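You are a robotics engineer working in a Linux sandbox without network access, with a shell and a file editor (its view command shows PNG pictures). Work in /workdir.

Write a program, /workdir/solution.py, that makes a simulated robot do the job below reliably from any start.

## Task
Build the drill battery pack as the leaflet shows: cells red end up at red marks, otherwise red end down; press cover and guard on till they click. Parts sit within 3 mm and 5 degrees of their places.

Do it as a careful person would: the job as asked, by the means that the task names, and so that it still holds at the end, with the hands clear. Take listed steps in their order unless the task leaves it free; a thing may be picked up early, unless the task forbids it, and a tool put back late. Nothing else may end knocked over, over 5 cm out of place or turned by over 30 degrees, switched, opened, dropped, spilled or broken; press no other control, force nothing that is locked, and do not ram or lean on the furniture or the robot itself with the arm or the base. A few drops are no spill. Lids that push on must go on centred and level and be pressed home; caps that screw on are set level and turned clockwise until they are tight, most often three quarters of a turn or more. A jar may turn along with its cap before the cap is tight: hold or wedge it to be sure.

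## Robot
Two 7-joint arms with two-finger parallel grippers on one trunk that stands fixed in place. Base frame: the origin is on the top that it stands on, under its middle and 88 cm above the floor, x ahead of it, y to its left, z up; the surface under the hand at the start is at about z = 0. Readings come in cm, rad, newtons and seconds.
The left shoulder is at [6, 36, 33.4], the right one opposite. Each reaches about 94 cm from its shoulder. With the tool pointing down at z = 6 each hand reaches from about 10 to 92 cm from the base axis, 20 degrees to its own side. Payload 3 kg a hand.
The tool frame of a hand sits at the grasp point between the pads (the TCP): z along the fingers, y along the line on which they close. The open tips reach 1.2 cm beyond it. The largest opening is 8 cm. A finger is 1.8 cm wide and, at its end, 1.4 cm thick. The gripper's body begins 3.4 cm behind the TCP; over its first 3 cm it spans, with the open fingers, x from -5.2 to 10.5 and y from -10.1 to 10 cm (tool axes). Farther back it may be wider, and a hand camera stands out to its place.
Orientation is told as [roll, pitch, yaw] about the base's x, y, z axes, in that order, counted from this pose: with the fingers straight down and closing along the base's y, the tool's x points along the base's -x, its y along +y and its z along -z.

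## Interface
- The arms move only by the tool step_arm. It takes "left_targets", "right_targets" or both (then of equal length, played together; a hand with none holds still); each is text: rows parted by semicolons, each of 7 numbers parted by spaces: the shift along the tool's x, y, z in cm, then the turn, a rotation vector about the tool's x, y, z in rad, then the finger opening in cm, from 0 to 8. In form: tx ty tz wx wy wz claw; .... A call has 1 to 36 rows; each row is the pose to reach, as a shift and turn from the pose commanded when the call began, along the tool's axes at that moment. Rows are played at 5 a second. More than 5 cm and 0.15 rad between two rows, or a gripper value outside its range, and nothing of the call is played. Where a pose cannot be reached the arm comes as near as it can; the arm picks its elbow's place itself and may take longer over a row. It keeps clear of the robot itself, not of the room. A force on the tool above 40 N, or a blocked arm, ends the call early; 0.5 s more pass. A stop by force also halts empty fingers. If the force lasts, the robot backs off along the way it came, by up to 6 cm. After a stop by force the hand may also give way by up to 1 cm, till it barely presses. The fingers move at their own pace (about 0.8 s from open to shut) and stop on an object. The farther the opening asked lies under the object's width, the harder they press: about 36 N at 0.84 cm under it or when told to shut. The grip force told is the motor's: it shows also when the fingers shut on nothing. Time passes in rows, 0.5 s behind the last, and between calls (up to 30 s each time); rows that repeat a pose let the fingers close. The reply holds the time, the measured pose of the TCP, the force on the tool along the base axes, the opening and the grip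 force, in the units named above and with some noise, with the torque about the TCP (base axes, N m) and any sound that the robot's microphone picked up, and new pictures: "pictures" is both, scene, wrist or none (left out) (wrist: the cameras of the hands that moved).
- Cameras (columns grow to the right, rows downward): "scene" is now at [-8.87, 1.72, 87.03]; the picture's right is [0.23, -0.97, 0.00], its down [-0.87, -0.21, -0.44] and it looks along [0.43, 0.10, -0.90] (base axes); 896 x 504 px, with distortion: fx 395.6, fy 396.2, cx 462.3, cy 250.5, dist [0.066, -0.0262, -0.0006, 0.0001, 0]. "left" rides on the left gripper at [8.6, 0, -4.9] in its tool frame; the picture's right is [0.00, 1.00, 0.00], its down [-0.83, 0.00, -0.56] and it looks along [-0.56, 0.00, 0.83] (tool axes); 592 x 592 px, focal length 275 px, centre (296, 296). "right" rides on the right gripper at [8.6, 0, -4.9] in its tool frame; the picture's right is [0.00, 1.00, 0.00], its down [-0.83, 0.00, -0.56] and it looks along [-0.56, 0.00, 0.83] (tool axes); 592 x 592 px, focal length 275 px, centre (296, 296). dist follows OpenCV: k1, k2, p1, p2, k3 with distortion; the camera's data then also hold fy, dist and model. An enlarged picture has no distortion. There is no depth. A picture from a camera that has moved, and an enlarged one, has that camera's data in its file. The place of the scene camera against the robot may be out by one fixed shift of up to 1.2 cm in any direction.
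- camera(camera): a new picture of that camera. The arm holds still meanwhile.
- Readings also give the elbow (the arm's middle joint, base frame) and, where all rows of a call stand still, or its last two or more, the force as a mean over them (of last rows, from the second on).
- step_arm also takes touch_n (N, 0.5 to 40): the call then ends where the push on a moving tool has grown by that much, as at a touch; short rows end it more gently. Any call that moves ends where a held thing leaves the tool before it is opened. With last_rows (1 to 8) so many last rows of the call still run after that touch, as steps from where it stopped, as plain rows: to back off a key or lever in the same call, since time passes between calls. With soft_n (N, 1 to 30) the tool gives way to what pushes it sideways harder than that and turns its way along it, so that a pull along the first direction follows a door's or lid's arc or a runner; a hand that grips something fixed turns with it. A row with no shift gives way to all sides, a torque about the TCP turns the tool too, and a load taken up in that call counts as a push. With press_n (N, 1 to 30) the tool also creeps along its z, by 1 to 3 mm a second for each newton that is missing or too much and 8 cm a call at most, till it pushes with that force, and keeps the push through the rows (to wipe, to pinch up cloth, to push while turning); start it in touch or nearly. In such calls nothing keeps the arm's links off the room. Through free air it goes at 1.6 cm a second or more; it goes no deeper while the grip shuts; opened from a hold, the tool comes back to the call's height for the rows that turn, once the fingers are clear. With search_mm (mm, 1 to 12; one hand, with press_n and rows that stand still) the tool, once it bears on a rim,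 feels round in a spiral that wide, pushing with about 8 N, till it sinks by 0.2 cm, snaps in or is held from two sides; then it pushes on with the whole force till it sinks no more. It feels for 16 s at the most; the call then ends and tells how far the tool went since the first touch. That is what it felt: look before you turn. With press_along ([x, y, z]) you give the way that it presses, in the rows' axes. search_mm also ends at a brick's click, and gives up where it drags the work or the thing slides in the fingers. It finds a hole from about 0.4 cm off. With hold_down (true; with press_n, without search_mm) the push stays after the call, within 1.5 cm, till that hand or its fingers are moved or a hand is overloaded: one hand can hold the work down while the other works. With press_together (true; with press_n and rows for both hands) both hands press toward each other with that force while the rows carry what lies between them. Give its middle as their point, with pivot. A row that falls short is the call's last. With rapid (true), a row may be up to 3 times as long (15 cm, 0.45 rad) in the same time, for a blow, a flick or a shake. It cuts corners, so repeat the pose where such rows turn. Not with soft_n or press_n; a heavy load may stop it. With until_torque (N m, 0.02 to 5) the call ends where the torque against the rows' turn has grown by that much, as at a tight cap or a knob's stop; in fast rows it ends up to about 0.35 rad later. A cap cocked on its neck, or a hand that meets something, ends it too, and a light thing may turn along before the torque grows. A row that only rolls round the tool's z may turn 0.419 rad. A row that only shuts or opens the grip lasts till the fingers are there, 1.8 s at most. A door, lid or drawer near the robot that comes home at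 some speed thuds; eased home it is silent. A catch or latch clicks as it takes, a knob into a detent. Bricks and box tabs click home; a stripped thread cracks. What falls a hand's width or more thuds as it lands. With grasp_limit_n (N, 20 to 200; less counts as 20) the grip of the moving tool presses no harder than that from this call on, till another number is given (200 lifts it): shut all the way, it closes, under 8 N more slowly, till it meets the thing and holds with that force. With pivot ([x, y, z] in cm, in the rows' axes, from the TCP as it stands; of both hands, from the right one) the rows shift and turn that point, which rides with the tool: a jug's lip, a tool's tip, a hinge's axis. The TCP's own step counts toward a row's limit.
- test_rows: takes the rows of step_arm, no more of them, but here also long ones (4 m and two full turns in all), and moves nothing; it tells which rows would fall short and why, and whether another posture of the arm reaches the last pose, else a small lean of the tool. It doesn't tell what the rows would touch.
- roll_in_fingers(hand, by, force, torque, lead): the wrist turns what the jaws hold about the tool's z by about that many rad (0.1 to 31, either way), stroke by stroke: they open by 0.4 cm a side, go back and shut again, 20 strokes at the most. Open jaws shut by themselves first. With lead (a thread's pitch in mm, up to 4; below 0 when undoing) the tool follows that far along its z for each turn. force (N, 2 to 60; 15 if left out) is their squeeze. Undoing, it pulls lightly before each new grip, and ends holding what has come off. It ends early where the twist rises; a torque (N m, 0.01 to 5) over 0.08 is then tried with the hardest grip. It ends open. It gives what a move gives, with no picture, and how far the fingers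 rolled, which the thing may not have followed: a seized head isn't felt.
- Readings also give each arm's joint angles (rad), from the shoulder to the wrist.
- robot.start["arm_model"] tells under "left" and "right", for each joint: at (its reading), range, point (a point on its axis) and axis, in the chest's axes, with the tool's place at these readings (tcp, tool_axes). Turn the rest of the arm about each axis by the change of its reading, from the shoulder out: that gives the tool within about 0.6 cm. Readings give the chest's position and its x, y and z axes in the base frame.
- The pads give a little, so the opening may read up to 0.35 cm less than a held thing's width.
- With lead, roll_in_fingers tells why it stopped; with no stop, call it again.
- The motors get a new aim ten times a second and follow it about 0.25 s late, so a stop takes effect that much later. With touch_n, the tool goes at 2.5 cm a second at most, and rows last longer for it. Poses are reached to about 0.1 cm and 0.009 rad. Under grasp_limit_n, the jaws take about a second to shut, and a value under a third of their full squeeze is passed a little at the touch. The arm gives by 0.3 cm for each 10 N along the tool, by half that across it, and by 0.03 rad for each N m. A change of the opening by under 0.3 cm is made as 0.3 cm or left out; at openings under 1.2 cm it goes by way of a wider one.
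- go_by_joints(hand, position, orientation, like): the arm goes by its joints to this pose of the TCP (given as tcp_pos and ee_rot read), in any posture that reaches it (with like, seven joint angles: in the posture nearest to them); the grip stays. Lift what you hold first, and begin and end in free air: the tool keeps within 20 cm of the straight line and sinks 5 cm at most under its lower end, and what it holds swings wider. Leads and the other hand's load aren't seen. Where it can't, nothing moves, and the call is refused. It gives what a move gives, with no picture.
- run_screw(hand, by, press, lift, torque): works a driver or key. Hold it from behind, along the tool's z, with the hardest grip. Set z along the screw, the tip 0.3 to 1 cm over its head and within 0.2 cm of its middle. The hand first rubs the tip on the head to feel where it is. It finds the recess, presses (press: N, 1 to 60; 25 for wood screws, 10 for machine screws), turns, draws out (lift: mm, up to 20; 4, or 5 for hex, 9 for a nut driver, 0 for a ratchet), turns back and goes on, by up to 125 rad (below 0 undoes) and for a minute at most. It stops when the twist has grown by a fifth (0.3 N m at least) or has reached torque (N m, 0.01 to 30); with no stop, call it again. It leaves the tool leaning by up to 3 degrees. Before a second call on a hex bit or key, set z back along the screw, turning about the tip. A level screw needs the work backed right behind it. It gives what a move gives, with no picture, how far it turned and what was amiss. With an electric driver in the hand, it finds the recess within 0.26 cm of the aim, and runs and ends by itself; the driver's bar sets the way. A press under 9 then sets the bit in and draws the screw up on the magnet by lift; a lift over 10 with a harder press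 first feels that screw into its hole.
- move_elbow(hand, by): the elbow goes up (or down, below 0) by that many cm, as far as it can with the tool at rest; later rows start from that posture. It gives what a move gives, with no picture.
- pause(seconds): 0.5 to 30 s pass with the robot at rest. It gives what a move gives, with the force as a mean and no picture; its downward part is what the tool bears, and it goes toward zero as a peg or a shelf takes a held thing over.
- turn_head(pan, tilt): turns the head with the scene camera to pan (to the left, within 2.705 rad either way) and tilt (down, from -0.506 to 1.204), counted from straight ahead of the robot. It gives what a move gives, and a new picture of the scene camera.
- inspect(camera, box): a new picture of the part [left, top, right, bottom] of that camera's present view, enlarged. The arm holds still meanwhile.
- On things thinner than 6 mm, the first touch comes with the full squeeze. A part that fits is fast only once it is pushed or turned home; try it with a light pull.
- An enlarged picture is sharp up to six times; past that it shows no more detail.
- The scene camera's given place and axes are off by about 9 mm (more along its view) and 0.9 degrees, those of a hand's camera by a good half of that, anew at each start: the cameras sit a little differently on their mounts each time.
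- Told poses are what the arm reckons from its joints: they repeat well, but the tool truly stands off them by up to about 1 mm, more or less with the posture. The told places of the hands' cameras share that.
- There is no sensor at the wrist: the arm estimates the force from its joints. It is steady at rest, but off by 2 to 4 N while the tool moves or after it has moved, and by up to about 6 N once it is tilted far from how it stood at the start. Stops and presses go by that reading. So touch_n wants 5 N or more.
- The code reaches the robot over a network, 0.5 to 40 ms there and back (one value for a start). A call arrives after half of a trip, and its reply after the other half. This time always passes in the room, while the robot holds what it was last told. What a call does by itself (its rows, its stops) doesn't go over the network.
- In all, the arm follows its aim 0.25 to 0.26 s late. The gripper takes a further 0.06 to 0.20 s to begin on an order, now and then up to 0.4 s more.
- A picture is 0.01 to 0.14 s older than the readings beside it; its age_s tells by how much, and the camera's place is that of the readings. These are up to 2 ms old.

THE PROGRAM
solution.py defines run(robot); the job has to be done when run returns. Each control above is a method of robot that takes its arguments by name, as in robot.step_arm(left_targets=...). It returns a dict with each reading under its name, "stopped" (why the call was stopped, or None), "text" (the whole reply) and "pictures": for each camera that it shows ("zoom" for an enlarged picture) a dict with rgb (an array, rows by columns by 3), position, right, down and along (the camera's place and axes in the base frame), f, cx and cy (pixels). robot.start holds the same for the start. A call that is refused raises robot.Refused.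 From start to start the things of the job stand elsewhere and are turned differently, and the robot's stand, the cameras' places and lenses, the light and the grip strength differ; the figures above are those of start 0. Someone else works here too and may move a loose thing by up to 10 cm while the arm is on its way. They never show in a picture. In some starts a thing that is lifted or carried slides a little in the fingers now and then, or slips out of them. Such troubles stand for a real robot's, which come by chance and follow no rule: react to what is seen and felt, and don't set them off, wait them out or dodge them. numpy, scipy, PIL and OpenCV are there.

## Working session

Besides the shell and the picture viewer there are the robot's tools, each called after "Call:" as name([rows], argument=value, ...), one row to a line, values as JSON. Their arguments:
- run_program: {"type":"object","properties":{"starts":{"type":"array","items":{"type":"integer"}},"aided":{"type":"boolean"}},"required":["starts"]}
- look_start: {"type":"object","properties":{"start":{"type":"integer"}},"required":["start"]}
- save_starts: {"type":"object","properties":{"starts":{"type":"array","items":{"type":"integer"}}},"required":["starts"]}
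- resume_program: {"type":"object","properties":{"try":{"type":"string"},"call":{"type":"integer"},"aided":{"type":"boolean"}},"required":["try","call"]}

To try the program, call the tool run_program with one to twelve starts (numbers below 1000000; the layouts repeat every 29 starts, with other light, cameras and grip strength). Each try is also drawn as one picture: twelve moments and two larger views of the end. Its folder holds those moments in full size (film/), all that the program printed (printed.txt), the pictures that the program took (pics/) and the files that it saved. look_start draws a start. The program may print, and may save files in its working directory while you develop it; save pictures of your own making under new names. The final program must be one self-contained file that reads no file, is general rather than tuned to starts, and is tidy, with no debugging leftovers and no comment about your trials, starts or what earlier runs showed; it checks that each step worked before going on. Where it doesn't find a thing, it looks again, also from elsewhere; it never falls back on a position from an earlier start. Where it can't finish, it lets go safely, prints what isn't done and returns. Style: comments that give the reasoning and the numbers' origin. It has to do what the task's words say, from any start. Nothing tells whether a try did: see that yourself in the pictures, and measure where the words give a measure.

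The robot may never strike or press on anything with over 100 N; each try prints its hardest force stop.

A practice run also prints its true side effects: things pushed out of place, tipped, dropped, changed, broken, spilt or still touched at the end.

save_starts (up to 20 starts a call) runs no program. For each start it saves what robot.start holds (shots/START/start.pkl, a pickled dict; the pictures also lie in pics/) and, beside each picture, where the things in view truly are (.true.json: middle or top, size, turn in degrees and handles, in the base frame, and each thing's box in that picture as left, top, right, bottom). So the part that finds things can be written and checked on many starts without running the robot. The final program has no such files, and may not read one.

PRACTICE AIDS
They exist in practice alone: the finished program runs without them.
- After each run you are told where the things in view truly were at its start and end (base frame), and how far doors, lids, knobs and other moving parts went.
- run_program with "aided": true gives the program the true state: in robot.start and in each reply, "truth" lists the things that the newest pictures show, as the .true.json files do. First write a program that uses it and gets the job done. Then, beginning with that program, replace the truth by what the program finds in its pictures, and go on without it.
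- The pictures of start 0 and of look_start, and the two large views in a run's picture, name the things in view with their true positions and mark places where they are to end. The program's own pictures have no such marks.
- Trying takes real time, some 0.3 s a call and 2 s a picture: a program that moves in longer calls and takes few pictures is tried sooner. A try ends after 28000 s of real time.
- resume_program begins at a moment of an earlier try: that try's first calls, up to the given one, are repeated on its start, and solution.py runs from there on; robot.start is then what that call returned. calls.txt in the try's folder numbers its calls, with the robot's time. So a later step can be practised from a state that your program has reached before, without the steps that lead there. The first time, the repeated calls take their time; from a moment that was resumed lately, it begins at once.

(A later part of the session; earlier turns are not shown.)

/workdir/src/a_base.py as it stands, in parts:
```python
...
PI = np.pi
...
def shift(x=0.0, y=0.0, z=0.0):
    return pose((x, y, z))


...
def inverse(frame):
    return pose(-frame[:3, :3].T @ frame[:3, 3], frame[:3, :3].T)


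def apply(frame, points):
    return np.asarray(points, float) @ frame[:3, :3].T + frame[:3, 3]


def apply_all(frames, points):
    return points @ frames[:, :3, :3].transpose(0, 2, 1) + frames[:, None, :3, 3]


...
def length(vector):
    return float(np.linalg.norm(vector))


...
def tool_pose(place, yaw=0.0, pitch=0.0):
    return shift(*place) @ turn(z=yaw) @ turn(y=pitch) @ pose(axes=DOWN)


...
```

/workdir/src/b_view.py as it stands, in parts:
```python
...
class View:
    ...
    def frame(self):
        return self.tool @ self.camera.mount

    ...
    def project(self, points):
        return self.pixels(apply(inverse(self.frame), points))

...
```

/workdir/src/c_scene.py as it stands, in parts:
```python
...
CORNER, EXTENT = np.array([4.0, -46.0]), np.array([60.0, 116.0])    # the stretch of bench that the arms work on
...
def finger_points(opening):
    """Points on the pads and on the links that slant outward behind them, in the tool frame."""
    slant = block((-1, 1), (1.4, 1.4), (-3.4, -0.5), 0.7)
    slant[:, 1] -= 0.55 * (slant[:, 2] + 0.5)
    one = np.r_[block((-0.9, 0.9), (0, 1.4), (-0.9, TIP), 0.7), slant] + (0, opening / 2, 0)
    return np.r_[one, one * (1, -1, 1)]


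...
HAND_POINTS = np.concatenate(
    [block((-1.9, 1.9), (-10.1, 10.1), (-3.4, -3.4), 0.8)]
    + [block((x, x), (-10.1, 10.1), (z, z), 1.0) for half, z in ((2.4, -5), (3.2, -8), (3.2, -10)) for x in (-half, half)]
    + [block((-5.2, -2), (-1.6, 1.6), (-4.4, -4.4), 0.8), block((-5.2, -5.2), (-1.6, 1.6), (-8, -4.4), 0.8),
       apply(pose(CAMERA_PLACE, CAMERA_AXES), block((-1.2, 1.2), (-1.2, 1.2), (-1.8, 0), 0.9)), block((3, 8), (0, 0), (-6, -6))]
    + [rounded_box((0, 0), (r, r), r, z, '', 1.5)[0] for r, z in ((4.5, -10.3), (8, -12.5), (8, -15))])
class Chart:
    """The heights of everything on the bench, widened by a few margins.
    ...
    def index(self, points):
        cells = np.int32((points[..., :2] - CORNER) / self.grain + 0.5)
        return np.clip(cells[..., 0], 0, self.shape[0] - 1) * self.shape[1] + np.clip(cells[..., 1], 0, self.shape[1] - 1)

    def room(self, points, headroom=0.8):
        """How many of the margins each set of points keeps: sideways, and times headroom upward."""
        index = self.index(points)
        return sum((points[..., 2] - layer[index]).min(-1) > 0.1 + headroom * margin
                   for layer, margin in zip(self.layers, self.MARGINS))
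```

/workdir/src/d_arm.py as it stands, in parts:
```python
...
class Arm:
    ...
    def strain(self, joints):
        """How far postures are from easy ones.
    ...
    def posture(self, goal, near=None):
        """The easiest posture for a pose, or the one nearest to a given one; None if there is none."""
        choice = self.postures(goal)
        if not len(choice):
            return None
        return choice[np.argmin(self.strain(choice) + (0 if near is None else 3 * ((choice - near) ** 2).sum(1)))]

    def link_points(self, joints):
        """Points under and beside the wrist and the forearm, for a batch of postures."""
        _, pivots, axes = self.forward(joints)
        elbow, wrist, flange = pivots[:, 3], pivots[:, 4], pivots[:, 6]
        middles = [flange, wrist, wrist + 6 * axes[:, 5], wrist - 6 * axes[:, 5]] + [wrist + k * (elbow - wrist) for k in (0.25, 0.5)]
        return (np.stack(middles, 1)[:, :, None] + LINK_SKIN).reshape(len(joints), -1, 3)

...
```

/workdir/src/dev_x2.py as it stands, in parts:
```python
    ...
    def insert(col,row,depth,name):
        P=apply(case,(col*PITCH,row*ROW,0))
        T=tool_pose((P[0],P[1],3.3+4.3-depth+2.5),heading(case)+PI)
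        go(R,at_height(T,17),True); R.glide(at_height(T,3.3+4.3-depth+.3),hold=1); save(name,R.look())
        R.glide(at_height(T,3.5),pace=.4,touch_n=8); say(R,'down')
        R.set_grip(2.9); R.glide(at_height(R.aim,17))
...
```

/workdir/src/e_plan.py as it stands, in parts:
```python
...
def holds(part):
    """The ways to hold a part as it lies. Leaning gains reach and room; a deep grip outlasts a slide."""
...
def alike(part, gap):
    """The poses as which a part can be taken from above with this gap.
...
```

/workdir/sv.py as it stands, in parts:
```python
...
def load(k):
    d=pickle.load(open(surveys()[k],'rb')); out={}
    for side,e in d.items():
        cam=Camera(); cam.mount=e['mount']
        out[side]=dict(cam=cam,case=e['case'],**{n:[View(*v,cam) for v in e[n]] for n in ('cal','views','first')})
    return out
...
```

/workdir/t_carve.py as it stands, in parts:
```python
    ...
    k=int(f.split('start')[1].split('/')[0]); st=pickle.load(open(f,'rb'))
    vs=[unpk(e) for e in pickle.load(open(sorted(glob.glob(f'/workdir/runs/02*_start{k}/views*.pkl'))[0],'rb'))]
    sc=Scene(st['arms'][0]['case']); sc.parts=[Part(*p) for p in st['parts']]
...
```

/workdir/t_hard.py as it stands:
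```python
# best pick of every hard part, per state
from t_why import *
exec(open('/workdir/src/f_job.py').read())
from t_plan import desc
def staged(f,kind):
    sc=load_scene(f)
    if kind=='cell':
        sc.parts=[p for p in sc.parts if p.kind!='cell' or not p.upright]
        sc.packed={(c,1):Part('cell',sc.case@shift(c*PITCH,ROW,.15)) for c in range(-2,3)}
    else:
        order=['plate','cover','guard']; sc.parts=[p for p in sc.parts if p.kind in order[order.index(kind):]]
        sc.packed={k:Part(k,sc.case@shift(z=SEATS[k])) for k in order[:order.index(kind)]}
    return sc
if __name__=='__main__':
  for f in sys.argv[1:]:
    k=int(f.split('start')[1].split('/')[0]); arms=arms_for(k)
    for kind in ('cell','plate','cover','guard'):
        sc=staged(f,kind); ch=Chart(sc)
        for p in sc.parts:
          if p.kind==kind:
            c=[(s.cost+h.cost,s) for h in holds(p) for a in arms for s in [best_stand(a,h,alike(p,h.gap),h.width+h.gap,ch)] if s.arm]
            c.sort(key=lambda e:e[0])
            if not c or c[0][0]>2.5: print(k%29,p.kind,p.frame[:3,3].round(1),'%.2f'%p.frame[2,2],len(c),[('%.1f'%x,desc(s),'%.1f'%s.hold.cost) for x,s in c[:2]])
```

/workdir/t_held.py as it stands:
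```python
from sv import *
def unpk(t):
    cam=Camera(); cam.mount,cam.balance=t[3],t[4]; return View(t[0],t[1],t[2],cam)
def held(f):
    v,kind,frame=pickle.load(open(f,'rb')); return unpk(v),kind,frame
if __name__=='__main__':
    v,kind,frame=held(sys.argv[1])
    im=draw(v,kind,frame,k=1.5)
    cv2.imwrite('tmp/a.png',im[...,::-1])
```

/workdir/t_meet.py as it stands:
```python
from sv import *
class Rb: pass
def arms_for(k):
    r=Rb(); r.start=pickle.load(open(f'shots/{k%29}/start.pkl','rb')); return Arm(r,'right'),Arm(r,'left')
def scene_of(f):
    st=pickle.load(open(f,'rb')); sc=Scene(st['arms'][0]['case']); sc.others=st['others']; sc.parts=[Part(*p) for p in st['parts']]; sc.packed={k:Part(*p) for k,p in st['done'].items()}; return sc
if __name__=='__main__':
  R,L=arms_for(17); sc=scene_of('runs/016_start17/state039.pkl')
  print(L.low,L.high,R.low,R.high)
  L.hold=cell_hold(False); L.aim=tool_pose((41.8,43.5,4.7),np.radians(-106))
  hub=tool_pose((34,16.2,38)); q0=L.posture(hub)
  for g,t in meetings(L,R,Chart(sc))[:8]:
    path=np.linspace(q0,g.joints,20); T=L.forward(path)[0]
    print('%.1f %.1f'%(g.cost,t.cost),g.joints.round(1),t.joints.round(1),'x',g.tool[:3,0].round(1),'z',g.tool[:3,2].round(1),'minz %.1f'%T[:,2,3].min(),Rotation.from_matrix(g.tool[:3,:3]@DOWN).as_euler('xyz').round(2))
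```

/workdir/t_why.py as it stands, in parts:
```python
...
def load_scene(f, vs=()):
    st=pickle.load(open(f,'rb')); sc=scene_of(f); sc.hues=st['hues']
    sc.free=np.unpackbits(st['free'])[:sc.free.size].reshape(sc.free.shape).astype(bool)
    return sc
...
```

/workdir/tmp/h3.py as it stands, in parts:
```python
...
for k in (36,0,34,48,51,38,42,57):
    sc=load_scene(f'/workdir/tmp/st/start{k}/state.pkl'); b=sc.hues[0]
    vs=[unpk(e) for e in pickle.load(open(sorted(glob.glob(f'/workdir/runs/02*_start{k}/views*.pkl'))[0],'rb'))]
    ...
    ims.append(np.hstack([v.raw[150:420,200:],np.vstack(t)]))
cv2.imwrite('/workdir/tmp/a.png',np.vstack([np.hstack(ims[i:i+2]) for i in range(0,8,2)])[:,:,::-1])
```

```bash
cd /workdir && cat > t_blk.py <<'E'
# t_blk.py K kind x y [stage]: nearest misses
from t_hard import *
def blk(k,kind,near=None,stage=None,n=12):
    arms=arms_for(k); sc=staged(f'tmp/st/start{k}/state.pkl',stage or kind); ch=Chart(sc)
    p=min([p for p in sc.parts if p.kind==kind],key=lambda p:0 if near is None else length(p.frame[:2,3]-near)); print(k%29,p.frame[:3,3].round(2),p.frame[:3,2].round(2))
    out=[]
    for h in holds(p):
        T=np.array(alike(p,h.gap))@inverse(h.frame); FP=finger_points(h.width+h.gap); F=apply_all(T,FP); P=apply_all(T,HAND_POINTS)
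        g=P[...,2]-ch.layers[0][ch.index(P)]; fg=F[...,2]-ch.layers[0][ch.index(F)]
        fr,hr=ch.room(F,0),ch.room(P)
        for i in range(len(T)):
            j,jf=g[i].argmin(),fg[i].argmin()
            out.append((min(fr[i],hr[i])+min(g[i,j]-.22,fg[i,jf]-.1,0)-.01*h.cost-.01*((g[i]<.22).sum()+(fg[i]<.1).sum()),h,T[i],fr[i],hr[i],g[i,j],fg[i,jf],HAND_POINTS[j],P[i,j],F[i,jf],(g[i]<.22).sum(),(fg[i]<.1).sum()))
    out.sort(key=lambda e:-e[0]); last=None
    for s,h,t,fr,hr,g,fg,hp,P,F,ng,nf in out:
        if last is not None and abs(t-last).max()<1e-3: continue
        last=t; n-=1
        st=[None if q is None else (round(float(a.strain(q[None])[0]),1),int(ch.room(a.link_points(q[None]))[0])) for a in arms for q in [a.posture(t)]]
        print('gap%.1f c%.1f'%(h.gap,h.cost),t[:3,3].round(1),'z',t[:3,2].round(2),'yaw%.0f'%np.degrees(np.arctan2(-t[1,0],-t[0,0])),'f%d %.2f'%(fr,fg),F.round(1) if fr<1 else '','h%d %.2f'%(hr,g),hp.round(1),P.round(1),st)
        if n==0: break
if __name__=='__main__':
    a=sys.argv; blk(int(a[1]),a[2],(float(a[3]),float(a[4])),*a[5:])
E
python t_blk.py 55 cell 45 15; python t_blk.py 2 cell 46 15;  python t_blk.py 49 guard 45 15
```

```text
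26 [45.3  15.24  1.09] [ 1.    0.06 -0.  ]
gap5.8 c6.8 [44. 13.  2.] z [ 0.32  0.02 -0.95] yaw3 f1 0.14  h0 -0.19 [-4.4  1.6 -4.4] [46.6 14.7  7.6] [(0.1, 0), (0.1, 2)]
gap5.8 c6.8 [44.  13.3  2. ] z [ 0.32 -0.06 -0.95] yaw-11 f0 -0.35 [42.8  9.5  0.5] h0 0.05 [-3.6  1.6 -4.4] [46.3 14.5  7.3] [(0.1, 0), (0.2, 1)]
gap5.8 c7.0 [44.  12.6  2. ] z [ 0.39  0.12 -0.91] yaw18 f0 -0.35 [42.5 16.3  0.5] h1 0.34 [10.1  0.4 -5. ] [33.2  9.5  2.4] [(0.2, 0), (0.4, 4)]
gap5.8 c8.0 [43.4 12.9  2. ] z [ 0.32  0.02 -0.95] yaw3 f0 -0.35 [42.7 16.9  0.5] h0 0.07 [-5.2  1.6 -4.4] [46.8 14.7  7.8] [(0.1, 0), (0.1, 3)]
gap5.8 c8.2 [43.5 13.9  2. ] z [ 0.37 -0.17 -0.91] yaw-25 f0 -0.35 [41.5 10.5  0.5] h1 0.34 [10.1 -0.4 -5. ] [33.2 18.4  2.4] [(0.3, 4), (1.3, 0)]
gap5.8 c8.0 [43.4 13.4  2. ] z [ 0.32 -0.06 -0.95] yaw-11 f0 -0.35 [42.2  9.6  0.5] h1 0.31 [-4.4  1.6 -4.4] [46.4 14.5  7.6] [(0.1, 0), (0.2, 2)]
gap5.8 c8.2 [43.3 18.3  2. ] z [ 0.37 -0.17 -0.91] yaw-25 f0 -0.35 [41.2 14.9  0.5] h0 -0.14 [ 9.6 -1.2 -4.2] [33.3 21.7  2. ] [(0.3, 4), (1.3, 0)]
gap4.0 c6.1 [43.9 13.5  2. ] z [ 0.39  0.12 -0.91] yaw18 f0 -0.35 [42.7 16.3  0.5] h0 -0.11 [-5.2  0.8 -4.4] [46.5 15.1  8.1] [(0.2, 0), (0.4, 3)]
gap5.8 c7.0 [43.8 18.1  2. ] z [ 0.37 -0.17 -0.91] yaw-25 f0 -0.35 [41.8 14.6  0.5] h0 -0.11 [-5.2 -0.8 -4.4] [46.1 16.1  8.1] [(0.3, 4), (1.3, 0)]
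gap5.8 c8.0 [43.6 13.9  2. ] z [ 0.29 -0.14 -0.95] yaw-25 f0 -0.35 [41.5 10.5  0.5] h1 0.31 [-4.4  1.6 -4.4] [46.7 14.2  7.6] [(0.1, 3), (0.6, 3)]
gap5.8 c8.0 [43.5 12.4  2. ] z [ 0.31  0.1  -0.95] yaw18 f0 -0.35 [41.8 16.1  0.5] h0 0.07 [-5.2  1.6 -4.4] [46.3 15.   7.8] [(0.1, 3), (0.3, 4)]
gap5.8 c7.0 [43.9 13.   2. ] z [ 0.41  0.02 -0.91] yaw3 f2 0.13  h0 -0.37 [10.6 -1.2 -5.7] [32.  11.   2.9] [(0.2, 0), (0.5, 3)]
2 [45.98 14.88  1.09] [ 1.   -0.03 -0.  ]
gap5.8 c7.0 [44.4 12.7  2. ] z [ 0.41 -0.01 -0.91] yaw-2 f2 0.54  h1 0.33 [10.1 -1.2 -5. ] [33.1 11.9  2.4] [(0.2, 0), (0.8, 2)]
gap5.8 c8.0 [43.9 12.7  2. ] z [ 0.32 -0.01 -0.95] yaw-2 f1 0.14  h1 0.30 [-4.4  1.6 -4.4] [46.7 14.3  7.6] [(0.1, 0), (0.1, 3)]
gap5.8 c5.8 [44.4 12.7  1.7] z [ 0.41 -0.01 -0.91] yaw-2 f2 0.24  h0 0.03 [10.1 -1.2 -5. ] [33.1 11.9  2.1] [(0.2, 0), (0.8, 2)]
gap5.8 c6.8 [43.9 12.7  1.7] z [ 0.32 -0.01 -0.95] yaw-2 f0 -0.16 [43.1  8.8  0.7] h0 0.00 [-4.4  1.6 -4.4] [46.7 14.3  7.3] [(0.1, 0), (0.1, 2)]
gap5.8 c7.0 [44.4 12.4  2. ] z [ 0.4   0.09 -0.91] yaw13 f0 -0.36 [43.1 16.9  0.5] h1 0.33 [10.1  1.2 -5. ] [33.2 11.1  2.4] [(0.2, 0), (0.3, 4)]
gap5.8 c8.0 [43.9 12.2  2. ] z [ 0.32  0.07 -0.95] yaw13 f0 -0.36 [42.6 16.   0.5] h0 0.06 [-5.2  1.6 -4.4] [47.  14.6  7.8] [(0.1, 0), (0.3, 4)]
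gap5.8 c8.2 [44.2 18.1  2. ] z [ 0.35 -0.21 -0.91] yaw-30 f0 -0.36 [41.9 14.9  0.5] h0 -0.11 [-5.2 -0.8 -4.4] [46.4 16.   8.1] [(0.3, 4), (1.1, 0)]
gap5.8 c8.2 [44.  17.7  2. ] z [ 0.39 -0.11 -0.91] yaw-16 f0 -0.36 [42.6 13.9  0.5] h0 -0.11 [-5.2 -0.8 -4.4] [46.6 16.1  8.1] [(0.1, 3), (1.4, 0)]
gap5.8 c8.2 [43.8 12.7  2. ] z [ 0.41 -0.01 -0.91] yaw-2 f1 0.12  h0 -0.35 [10.6 -1.2 -5.7] [31.8 11.9  2.9] [(0.2, 2), (0.9, 3)]
gap1.4 c2.8 [43.9 14.9  2. ] z [ 0.41 -0.01 -0.91] yaw-2 f2 0.54  h0 -0.35 [10.6 -1.2 -5.7] [31.8 14.1  2.9] [(0.1, 2), (1.1, 0)]
gap4.0 c7.3 [44.2 17.2  2. ] z [ 0.35 -0.21 -0.91] yaw-30 f0 -0.42 [43.8 13.9  1.3] h0 -0.11 [-5.2  0.8 -4.4] [47.2 16.4  8.1] [(0.3, 3), (1.2, 0)]
gap4.0 c7.3 [43.8 13.6  2. ] z [ 0.41 -0.01 -0.91] yaw-2 f1 0.12  h0 -0.35 [10.6 -1.2 -5.7] [31.8 12.8  2.9] [(0.2, 2), (1.1, 3)]
20 [44.25 14.89  0.68] [ 0.28 -0.01  0.96]
gap2.6 c7.0 [44.5 14.9  3. ] z [ 0.41 -0.14 -0.9 ] yaw-18 f3 0.60  h0 0.10 [-4.4  1.6 -4.4] [46.9 15.8  8.9] [(0.2, 3), (1.5, 0)]
gap2.6 c7.0 [44.5 14.9  3. ] z [ 0.43 -0.03 -0.9 ] yaw-3 f3 1.50  h0 0.10 [-4.4  0.8 -4.4] [46.5 15.6  8.9] [(0.2, 2), (1.1, 0)]
gap2.6 c7.0 [44.5 14.9  3. ] z [ 0.41 -0.14 -0.9 ] yaw-18 f2 0.60  h0 0.10 [-4.4  1.6 -4.4] [46.9 15.8  8.9] [(0.2, 3), (1.5, 0)]
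gap2.6 c7.0 [44.5 14.9  3. ] z [ 0.43 -0.03 -0.9 ] yaw-3 f3 1.50  h0 0.10 [-4.4  0.8 -4.4] [46.5 15.6  8.9] [(0.2, 2), (1.1, 0)]
gap2.6 c7.0 [44.5 14.9  3. ] z [ 0.43  0.09 -0.9 ] yaw12 f2 1.08  h0 0.10 [-4.4  0.  -4.4] [46.5 15.3  8.9] [(0.2, 2), (0.3, 3)]
gap2.6 c6.0 [44.5 14.9  2.7] z [ 0.41 -0.14 -0.9 ] yaw-18 f3 0.35  h0 -0.15 [-4.4  1.6 -4.4] [46.9 15.8  8.6] [(0.3, 3), (1.5, 0)]
gap2.6 c6.0 [44.5 14.9  2.7] z [ 0.43 -0.03 -0.9 ] yaw-3 f3 1.25  h0 -0.15 [-4.4  0.8 -4.4] [46.5 15.6  8.6] [(0.2, 2), (1.1, 0)]
gap2.6 c6.0 [44.5 14.9  2.7] z [ 0.43  0.09 -0.9 ] yaw12 f2 0.83  h0 -0.15 [-4.4  0.  -4.4] [46.5 15.3  8.6] [(0.2, 2), (0.4, 3)]
gap2.6 c4.6 [44.5 14.9  2.4] z [ 0.43  0.09 -0.9 ] yaw12 f1 0.48  h0 -0.50 [-4.4  0.  -4.4] [46.5 15.3  8.3] [(0.2, 1), (0.4, 2)]
gap2.6 c4.6 [44.5 14.9  2.4] z [ 0.43 -0.03 -0.9 ] yaw-3 f3 0.90  h0 -0.50 [-4.4  0.8 -4.4] [46.5 15.6  8.3] [(0.2, 2), (1.1, 0)]
gap2.6 c4.6 [44.5 14.9  2.4] z [ 0.43  0.09 -0.9 ] yaw12 f1 0.48  h0 -0.50 [-4.4  0.  -4.4] [46.5 15.3  8.3] [(0.2, 1), (0.4, 2)]
gap2.6 c4.6 [44.5 14.9  2.4] z [ 0.43 -0.03 -0.9 ] yaw-3 f3 0.90  h0 -0.50 [-4.4  0.8 -4.4] [46.5 15.6  8.3] [(0.2, 2), (1.1, 0)]
```

```bash
cd /workdir && cat > tmp/h4.py <<'E'
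import sys; sys.path.insert(0,'/workdir')
from t_why import *
k=55; sc=load_scene(f'/workdir/tmp/st/start{k}/state.pkl')
i0,j0=((np.array([46.1,13.9])-CORNER)/sc.GRAIN).astype(int)
np.set_printoptions(precision=1,linewidth=250)
print('     ',CORNER[1]+sc.GRAIN*np.arange(j0,j0+22))
for i in range(i0,i0+20,2): print('%.1f '%(CORNER[0]+sc.GRAIN*i),sc.others[i,j0:j0+22])
vs=[unpk(e) for e in pickle.load(open(sorted(glob.glob(f'/workdir/runs/02*_start{k}/views*.pkl'))[0],'rb'))]
ims=[]
for v in vs:
    u=v.project(np.array([47.2,15.5,6.])); print(v.frame[:3,3],u)
    if 0<u[0]<592 and 0<u[1]<592:
        im=cv2.getRectSubPix(v.raw,(80,80),(float(u[0]),float(u[1]))); im=cv2.resize(im,None,fx=4,fy=4,interpolation=cv2.INTER_CUBIC)
        for x in (46.5,48):
          for a in np.arange(0,2*PI,.4):
            w=(v.project(np.array([x,15.5+1.1*np.cos(a),6+1.1*np.sin(a)]))-u+40)*4; cv2.circle(im,(int(w[0]),int(w[1])),1,(0,255,255),-1)
        cv2.putText(im,str(v.frame[:3,3].round()),(5,20),0,.6,(255,255,255),2); ims.append(im)
ims+= [ims[0]*0]*(-len(ims)%4)
cv2.imwrite('/workdir/tmp/a.png',np.vstack([np.hstack(ims[i:i+4]) for i in range(0,len(ims),4)])[:,:,::-1])
E
python tmp/h4.py
```

```text
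      [13.8 14.  14.1 14.3 14.4 14.6 14.8 14.9 15.  15.2 15.3 15.5 15.6 15.8 15.9 16.1 16.2 16.4 16.5 16.7 16.8 17. ]
46.0  [0. 0. 0. 0. 0. 0. 0. 0. 0. 0. 0. 0. 0. 0. 0. 0. 0. 0. 0. 0. 0. 0.]
46.3  [0.  0.  0.  0.  0.  0.  0.  7.8 7.8 7.8 8.2 8.2 8.2 8.2 8.2 8.2 7.8 7.2 7.2 0.  0.  0. ]
46.6  [0.  0.  0.  0.  7.2 7.2 7.8 7.8 8.2 8.2 8.2 8.2 8.2 8.2 8.2 8.2 7.8 7.2 7.2 6.8 0.  0. ]
46.9  [0.  0.  0.  7.2 7.2 7.8 7.8 7.8 8.2 8.2 8.8 8.8 8.8 8.8 8.8 8.2 7.8 7.2 7.2 6.8 0.  0. ]
47.2  [0.  0.  0.  7.2 7.2 7.8 7.8 7.8 8.2 8.2 8.8 8.8 8.8 8.8 8.8 8.2 7.8 7.2 7.2 0.  0.  0. ]
47.5  [0.  0.  0.  7.2 7.2 7.8 7.8 7.8 8.2 8.2 8.8 8.8 8.8 8.8 8.8 8.2 7.8 7.2 6.8 0.  0.  0. ]
47.8  [0.  0.  0.  7.2 7.2 7.8 7.8 7.8 8.2 8.2 8.8 8.8 8.8 8.8 8.8 8.2 7.8 7.2 6.8 0.  0.  0. ]
48.1  [6.8 7.8 7.8 7.8 7.8 7.8 7.8 8.2 8.2 8.8 8.8 8.8 9.2 9.2 9.2 9.2 9.2 8.8 8.2 7.8 0.  0. ]
48.4  [16.8 16.8 17.2 17.2 17.8 17.8 17.8 17.8 17.8 17.8 17.2 17.8 33.  33.  33.  33.  33.  16.2 13.8 13.8 14.2 14.8]
48.7  [33.  33.  33.  33.  33.  33.  33.  33.  33.  33.  33.  33.  33.  33.  33.  33.  33.  33.  33.  33.  17.8 17.8]
[54.5  7.5 30.2] [432.9 -37.7]
[26.1 46.7 34. ] [ 51.2 308.5]
[32.6 18.2 36.2] [273.  365.7]
[48.5 37.9 40.2] [495.6 155.2]
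[41.2 53.2 45. ] [454.6 351.7]
[30.3 40.2 44.3] [129.3 356.2]
[23.7 39.2 54.6] [170.4 380.7]
[29.2  2.5 37.1] [395.8 361.3]
[48.9 25.6 35.6] [396.6 167.9]
[48.   7.5 34.8] [207. 120.]
[ 46.4 -11.5  34.8] [-21.5  98.9]
[22.1 -8.6 46.1] [444.9 418. ]
[20.1 21.4 46. ] [255.3 428.7]
```

View /workdir/tmp/a.png

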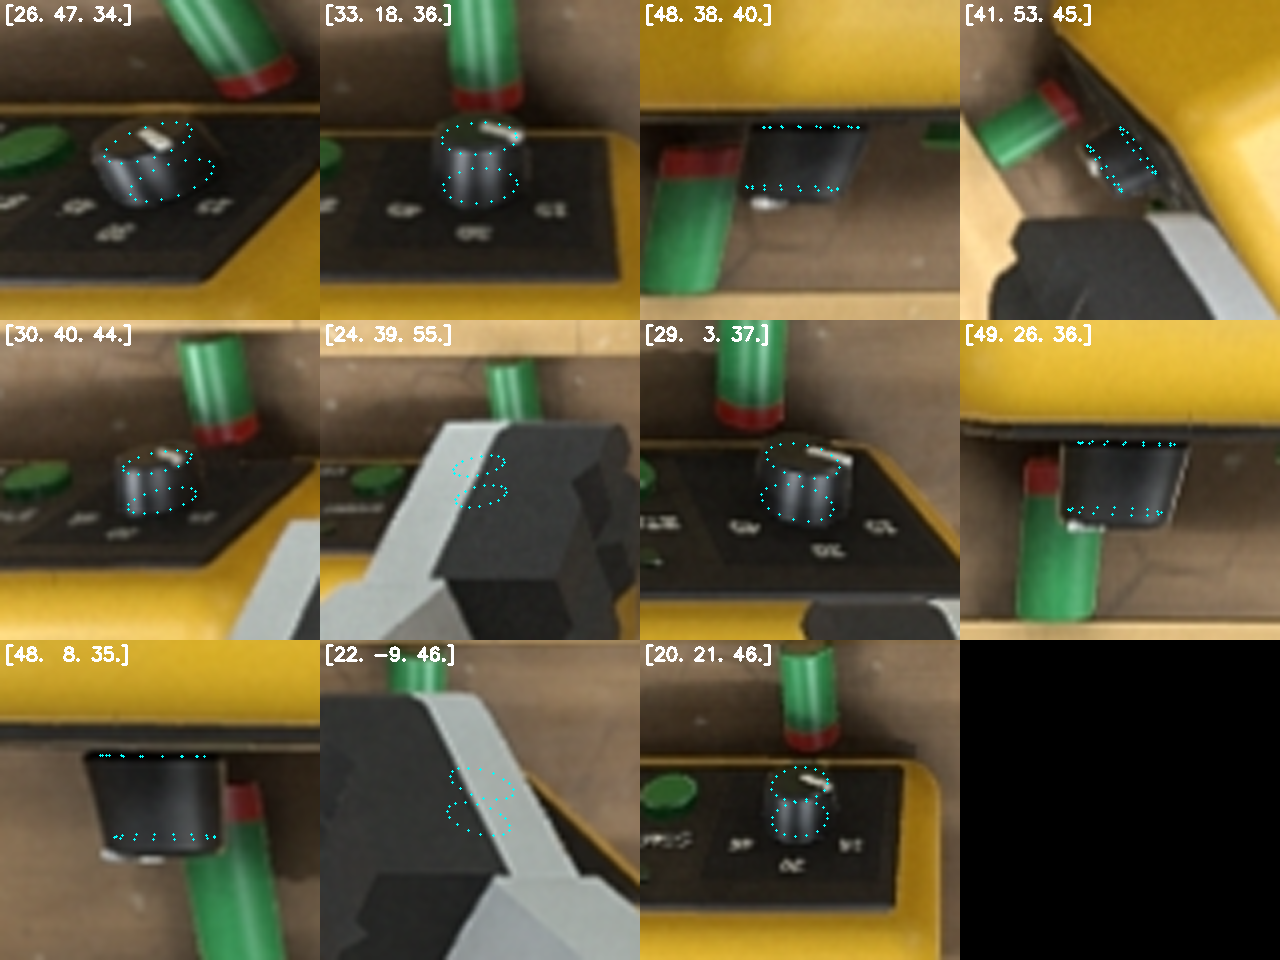

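```bash
cd /workdir && python t_blk.py 37 cell 29 46; python t_blk.py 42 cell 30 51; python t_blk.py 48 cell 36 51 | head -8
```

```text
8 [28.96 46.53  1.08] [-0.01  1.    0.  ]
gap2.6 c4.0 [29.3 45.1  1.7] z [-0.08  0.31 -0.95] yaw105 f3 0.23  h3 0.95 [ 9.6  1.2 -4.2] [30.9 34.7  2.5] [(6.0, 4), (0.7, 4)]
gap2.6 c5.2 [29.  44.5  1.7] z [-0.    0.32 -0.95] yaw91 f3 0.23  h3 1.65 [ 9.6 -1.2 -4.2] [30.3 34.1  2.5] [(1.4, 3), (1.2, 4)]
gap2.6 c5.2 [29.3 45.1  2. ] z [-0.08  0.31 -0.95] yaw105 f3 0.53  h3 1.25 [ 9.6  1.2 -4.2] [30.9 34.7  2.8] [(5.5, 4), (0.7, 4)]
gap4.0 c5.9 [29.  44.5  1.7] z [-0.    0.32 -0.95] yaw91 f4 0.23  h3 1.65 [ 9.6 -1.2 -4.2] [30.3 34.1  2.5] [(1.4, 3), (1.2, 4)]
gap4.0 c5.9 [29.3 45.1  2. ] z [-0.08  0.31 -0.95] yaw105 f3 0.53  h3 1.25 [ 9.6  1.2 -4.2] [30.9 34.7  2.8] [(5.5, 4), (0.7, 4)]
gap2.6 c6.4 [29.  44.5  2. ] z [-0.    0.32 -0.95] yaw91 f3 0.53  h3 1.95 [ 9.6 -1.2 -4.2] [30.3 34.1  2.8] [(1.3, 3), (1.2, 4)]
gap2.6 c6.4 [28.5 44.6  2. ] z [ 0.08  0.32 -0.95] yaw76 f3 0.53  h3 1.95 [ 9.6 -1.2 -4.2] [27.2 34.1  2.8] [(0.8, 0), (1.6, 0)]
gap2.6 c6.4 [29.1 44.6  2. ] z [ 0.08  0.32 -0.95] yaw76 f3 0.53  h3 1.95 [ 9.6 -1.2 -4.2] [27.8 34.1  2.8] [(1.1, 0), (1.5, 0)]
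gap2.6 c6.6 [28.5 44.5  2. ] z [ 0.1   0.4  -0.91] yaw76 f3 0.53  h3 1.04 [ 9.6 -1.2 -4.2] [27.2 34.   1.9] [(0.1, 0), (1.9, 5)]
gap2.6 c6.6 [29.1 44.5  2. ] z [ 0.1   0.4  -0.91] yaw76 f3 0.53  h3 1.04 [ 9.6 -1.2 -4.2] [27.8 34.   1.9] [(0.1, 0), (1.8, 5)]
gap5.8 c6.8 [29.  44.5  1.7] z [-0.    0.32 -0.95] yaw91 f4 0.23  h3 1.65 [ 9.6 -1.2 -4.2] [30.3 34.1  2.5] [(1.4, 3), (1.2, 4)]
gap5.8 c6.8 [29.3 45.1  2. ] z [-0.08  0.31 -0.95] yaw105 f3 0.53  h3 1.25 [ 9.6  1.2 -4.2] [30.9 34.7  2.8] [(5.5, 4), (0.7, 4)]
13 [30.23 51.16  1.11] [-0.01  1.    0.  ]
gap1.4 c0.2 [30.2 49.7  1.7] z [-0.    0.32 -0.95] yaw91 f3 0.26  h3 0.97 [ 9.6 -1.2 -4.2] [31.6 39.3  2.6] [None, (0.9, 0)]
gap1.4 c1.4 [30.3 49.1  1.7] z [-0.    0.32 -0.95] yaw91 f3 0.26  h3 0.97 [ 9.6 -1.2 -4.2] [31.6 38.7  2.6] [None, (0.9, 0)]
gap1.4 c1.4 [30.2 49.7  2. ] z [-0.    0.32 -0.95] yaw91 f3 0.56  h3 1.27 [ 9.6 -1.2 -4.2] [31.6 39.3  2.9] [None, (1.0, 0)]
gap1.4 c1.4 [30.3 49.7  2. ] z [-0.08  0.32 -0.94] yaw89 f3 0.31  h3 1.17 [ 9.6 -1.2 -4.2] [31.7 39.3  2.8] [None, (0.7, 4)]
gap1.4 c1.4 [30.2 49.7  2. ] z [ 0.07  0.33 -0.94] yaw92 f3 0.31  h3 1.30 [ 9.6 -0.4 -4.2] [30.6 39.3  2.9] [None, (1.0, 0)]
gap1.4 c2.5 [30.2 49.2  1.9] z [ 0.07  0.25 -0.97] yaw92 f3 0.31  h3 2.09 [ 9.6 -0.4 -4.2] [30.6 38.9  3.7] [None, (0.9, 0)]
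gap1.4 c2.6 [30.3 49.1  2. ] z [-0.    0.32 -0.95] yaw91 f3 0.56  h4 1.27 [ 9.6 -1.2 -4.2] [31.6 38.7  2.9] [None, (1.0, 0)]
gap1.4 c2.6 [30.3 49.1  2. ] z [-0.08  0.32 -0.94] yaw89 f3 0.31  h4 1.17 [ 9.6 -1.2 -4.2] [31.7 38.7  2.8] [None, (0.7, 4)]
gap1.4 c2.6 [30.2 49.1  2. ] z [ 0.07  0.33 -0.94] yaw92 f3 0.31  h4 1.30 [ 9.6 -0.4 -4.2] [30.6 38.7  2.9] [None, (1.0, 0)]
gap2.6 c4.0 [30.2 49.7  1.7] z [-0.    0.32 -0.95] yaw91 f4 0.26  h3 0.97 [ 9.6 -1.2 -4.2] [31.6 39.3  2.6] [None, (0.9, 0)]
gap2.6 c4.0 [29.6 49.7  1.7] z [-0.    0.32 -0.95] yaw91 f3 0.26  h3 0.97 [ 9.6 -1.2 -4.2] [31.  39.3  2.6] [None, (1.0, 0)]
gap2.6 c4.0 [30.8 49.7  1.7] z [-0.    0.32 -0.95] yaw91 f3 0.26  h3 0.97 [ 9.6 -1.2 -4.2] [32.2 39.3  2.6] [None, (0.8, 0)]
19 [36.54 51.85  1.11] [-0.04  1.   -0.  ]
gap1.4 c1.4 [36.6 49.8  1.7] z [-0.01  0.32 -0.95] yaw92 f2 0.26  h2 0.98 [ 9.6 -1.2 -4.2] [38.3 39.4  2.6] [None, (0.5, 3)]
gap1.4 c1.6 [36.6 50.3  2. ] z [-0.02  0.41 -0.91] yaw92 f2 0.56  h2 0.37 [ 9.6 -1.2 -4.2] [38.3 39.9  2. ] [None, (0.6, 3)]
gap1.4 c2.6 [36.6 49.8  2. ] z [-0.01  0.32 -0.95] yaw92 f2 0.56  h2 1.28 [ 9.6 -1.2 -4.2] [38.3 39.4  2.9] [None, (0.5, 3)]
gap1.4 c2.6 [36.7 49.8  2. ] z [-0.09  0.32 -0.94] yaw91 f2 0.31  h2 1.17 [ 9.6 -1.2 -4.2] [38.4 39.4  2.8] [None, (0.9, 3)]
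gap1.4 c2.8 [36.6 49.7  2. ] z [-0.02  0.41 -0.91] yaw92 f2 0.56  h2 0.37 [ 9.6 -1.2 -4.2] [38.3 39.3  2. ] [None, (0.6, 4)]
gap4.0 c4.7 [37.9 50.5  1.7] z [-0.01  0.32 -0.95] yaw92 f2 0.26  h2 0.98 [ 9.6 -1.2 -4.2] [39.6 40.1  2.6] [None, (0.5, 3)]
gap2.6 c5.2 [36.6 49.8  1.7] z [-0.01  0.32 -0.95] yaw92 f3 0.26  h2 0.98 [ 9.6 -1.2 -4.2] [38.3 39.4  2.6] [None, (0.5, 3)]
```

```bash
cd /workdir && cat > tmp/h5.py <<'E'
import sys; sys.path.insert(0,'/workdir')
from t_hard import *
k=37; R,L=arms_for(k); sc=staged(f'/workdir/tmp/st/start{k}/state.pkl','cell'); ch=Chart(sc)
print(R.flange,R.pivots[0],L.low,L.high)
for yaw,p,P in ((91,-.33,(29,44.5,1.7)),(105,-.33,(29.3,45.1,1.7)),(89,-.33,(30.3,49.7,2)),(92,-.33,(36.6,49.8,1.7))):
  t=tool_pose(P,np.radians(yaw),p); print(t[:3,2],length(apply(t,R.flange)-R.pivots[0]))
  for a in (R,L):
    for dx,dz in ((0,0),(0,3),(0,6),(0,10),(0,14),(0,20),(0,28),(5,10),(5,14),(8,14),(8,20),(12,14),(12,20)):
        g=shift(dx,0,dz)@t; q=a.posture(g)
        if q is not None: print(a.side[0],dx,dz,'%.1f'%a.strain(q[None])[0],q.round(1),ch.room(a.link_points(q[None]))[0],ch.room(apply_all(g[None],HAND_POINTS))[0])
E
python tmp/h5.py
```

```text
[ -0.      0.001 -10.   ] [  5.99 -35.98  33.4 ] [-2.862 -1.728 -2.862  0.105 -2.862 -0.576 -3.648] [2.862 1.728 2.862 3.037 2.862 3.124 2.077]
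[-0.006  0.324 -0.946] 83.6220258934462
r 0 0 1.4 [ 1.3  1.3  0.   0.9  0.1  0.7 -0.4] 3 3
r 0 3 0.7 [ 1.3  1.2  0.   0.9  0.1  0.7 -0.4] 3 4
r 0 6 0.3 [ 1.3  1.2  0.   1.   0.1  0.7 -0.4] 3 4
r 0 10 0.1 [ 1.3  1.1 -0.   1.   0.2  0.7 -0.4] 3 5
r 0 14 0.1 [ 1.2  1.   0.1  1.   0.1  0.8 -0.4] 3 5
r 0 20 0.1 [ 1.3  0.9  0.   1.   0.1  0.9 -0.4] 5 5
r 0 28 0.9 [ 1.2  0.9  0.1  0.9  0.   1.  -0.3] 5 5
r 5 10 1.8 [ 1.2  1.2  0.   0.8  0.1  0.8 -0.4] 5 5
r 5 14 1.5 [ 1.2  1.1  0.   0.9  0.1  0.9 -0.4] 5 5
r 8 14 5.4 [ 1.1  1.2  0.1  0.6  0.1  1.  -0.4] 5 5
r 8 20 7.4 [ 1.2  1.2  0.   0.6  0.1  1.1 -0.4] 5 5
l 0 0 1.2 [ 0.9  0.6 -0.5  2.7  2.3 -0.  -0.3] 4 3
l 0 3 1.2 [ 0.8  0.4 -0.5  2.8  2.3 -0.2 -0.4] 5 4
l 0 6 1.2 [ 0.7  0.3 -0.5  2.8  2.3 -0.3 -0.5] 5 4
l 0 10 2.4 [ 0.9  0.1 -0.8  2.8  2.5 -0.4 -0.8] 5 5
l 0 14 6.0 [-1.  -0.1  1.1  2.7  2.6 -0.5 -1. ] 5 5
l 0 28 5.2 [ 0.3 -1.2 -0.4  3.  -0.7  1.4  1.9] 5 5
l 5 10 3.3 [ 0.5  0.2 -0.4  2.6  2.6 -0.5 -0.9] 5 5
l 5 14 7.6 [-1.1 -1.4  1.5  3.   1.3  1.1  0.7] 5 5
l 8 14 4.2 [-0.5 -0.4  0.3  3.  -0.5  0.5  1.8] 4 5
l 8 20 2.8 [-0.2 -0.5  0.   2.9 -0.5  0.8  1.8] 5 5
l 12 14 1.4 [-0.8 -0.3  0.6  2.9 -0.4  0.5  1.8] 5 5
l 12 20 0.6 [-0.2 -0.4  0.1  2.8 -0.5  0.7  1.8] 5 5
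[-0.084  0.313 -0.946] 84.58055856213329
r 0 0 5.5 [ 1.2  1.4  0.1  0.6  0.2  0.8 -0.7] 4 3
r 0 3 2.9 [ 1.2  1.3  0.1  0.8  0.2  0.8 -0.7] 4 3
r 0 6 1.8 [ 1.2  1.2  0.1  0.8  0.2  0.8 -0.7] 4 4
r 0 10 1.2 [ 1.2  1.1  0.   0.9  0.2  0.8 -0.7] 4 4
r 0 14 1.0 [ 1.2  1.1  0.1  0.9  0.1  0.9 -0.6] 4 5
r 0 20 1.3 [ 1.2  1.   0.1  0.9  0.2  1.  -0.6] 5 5
r 0 28 4.4 [ 1.2  1.   0.1  0.7  0.1  1.2 -0.6] 5 5
r 5 14 9.3 [ 1.2  1.3  0.1  0.5  0.1  1.1 -0.7] 5 5
l 0 0 0.7 [ 0.5  0.5 -0.2  2.8  2.  -0.2  0.2] 4 3
l 0 3 0.8 [ 0.3  0.4 -0.1  2.7  2.1 -0.3 -0.1] 4 3
l 0 6 1.5 [ 0.4  0.3 -0.4  2.7  2.5 -0.4 -0.6] 4 4
l 0 10 3.7 [ 0.5  0.2 -0.4  2.7  2.6 -0.5 -0.7] 5 4
l 0 28 3.7 [-0.2 -1.   0.   3.  -0.3  1.2  1.8] 5 5
l 5 10 5.6 [ 1.9  1.4 -1.4  2.9  1.4  1.2  0.9] 5 5
l 5 14 6.0 [-1.2 -1.1  1.5  2.9  1.1  0.9  1. ] 5 5
l 8 14 3.2 [-0.9 -0.4  0.8  2.9 -0.1  0.5  1.8] 5 5
l 8 20 1.9 [-0.5 -0.5  0.4  2.9 -0.2  0.8  1.8] 5 5
l 12 14 1.3 [-1.1 -0.3  1.1  2.8 -0.1  0.5  1.8] 5 2
l 12 20 0.5 [-0.7 -0.4  0.6  2.8 -0.1  0.8  1.8] 5 2
[ 0.006  0.324 -0.946] 88.68987046428175
l 0 0 0.9 [-0.3  0.3 -0.3  2.8 -2.   0.2 -3.3] 0 0
l 0 3 1.1 [ 0.7  0.4 -0.6  2.8  2.2 -0.1 -0.5] 0 0
l 0 6 1.0 [ 0.5  0.3 -0.4  2.8  2.1 -0.3 -0.5] 0 0
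l 0 10 1.9 [ 0.5  0.1 -0.6  2.7  2.4 -0.4 -0.9] 0 0
l 0 14 4.9 [-0.1 -0.  -0.   2.7  2.4 -0.5 -1. ] 0 0
l 0 28 3.3 [ 0.3 -1.1 -0.6  2.9 -0.9  1.4  1.8] 5 3
l 5 10 2.7 [ 0.3  0.2 -0.4  2.5  2.6 -0.4 -1.1] 0 0
l 5 14 4.3 [-0.3 -0.4 -0.1  3.  -0.8  0.5  1.8] 0 0
l 8 14 2.0 [-0.5 -0.3  0.1  2.9 -0.7  0.5  1.8] 0 2
l 8 20 1.4 [ 0.  -0.5 -0.4  2.9 -0.7  0.8  1.8] 4 2
l 12 14 0.3 [-0.6 -0.2  0.3  2.8 -0.6  0.5  1.8] 1 0
l 12 20 0.1 [-0.2 -0.3 -0.1  2.8 -0.6  0.7  1.7] 4 0
[-0.011  0.324 -0.946] 90.8380221768101
l 0 0 0.5 [ 0.5  0.5 -0.4  2.8  1.2 -0.1  0.5] 1 0
l 0 3 0.9 [ 0.2  0.5 -0.2  2.5  2.2 -0.3 -0.6] 2 0
l 0 6 1.6 [ 0.3  0.4 -0.3  2.5  2.5 -0.4 -1. ] 0 0
l 0 10 3.4 [ 0.3  0.3 -0.4  2.5  2.6 -0.5 -1.1] 0 0
l 0 14 3.2 [-0.6 -0.3  0.2  3.  -0.6  0.4  1.8] 0 0
l 0 20 2.2 [-0.1 -0.5 -0.3  2.9 -0.7  0.8  1.8] 3 3
l 0 28 0.5 [-0.1 -0.7 -0.2  2.8 -0.6  1.   1.7] 5 3
l 5 10 1.9 [-1.8 -0.2  1.5  2.8 -0.5  0.3  1.8] 0 0
l 5 14 0.6 [-0.8 -0.2  0.5  2.8 -0.6  0.5  1.8] 0 0
l 8 14 0.5 [-0.9 -0.1  0.6  2.7 -0.6  0.5  1.8] 0 0
l 8 20 0.0 [-0.2 -0.2 -0.   2.7 -0.5  0.7  1.8] 0 0
l 12 14 1.0 [ 0.5  0.  -0.8  2.6 -0.6  0.5  1.9] 0 0
l 12 20 0.0 [-0.3 -0.1  0.1  2.6 -0.5  0.7  1.8] 0 0
```

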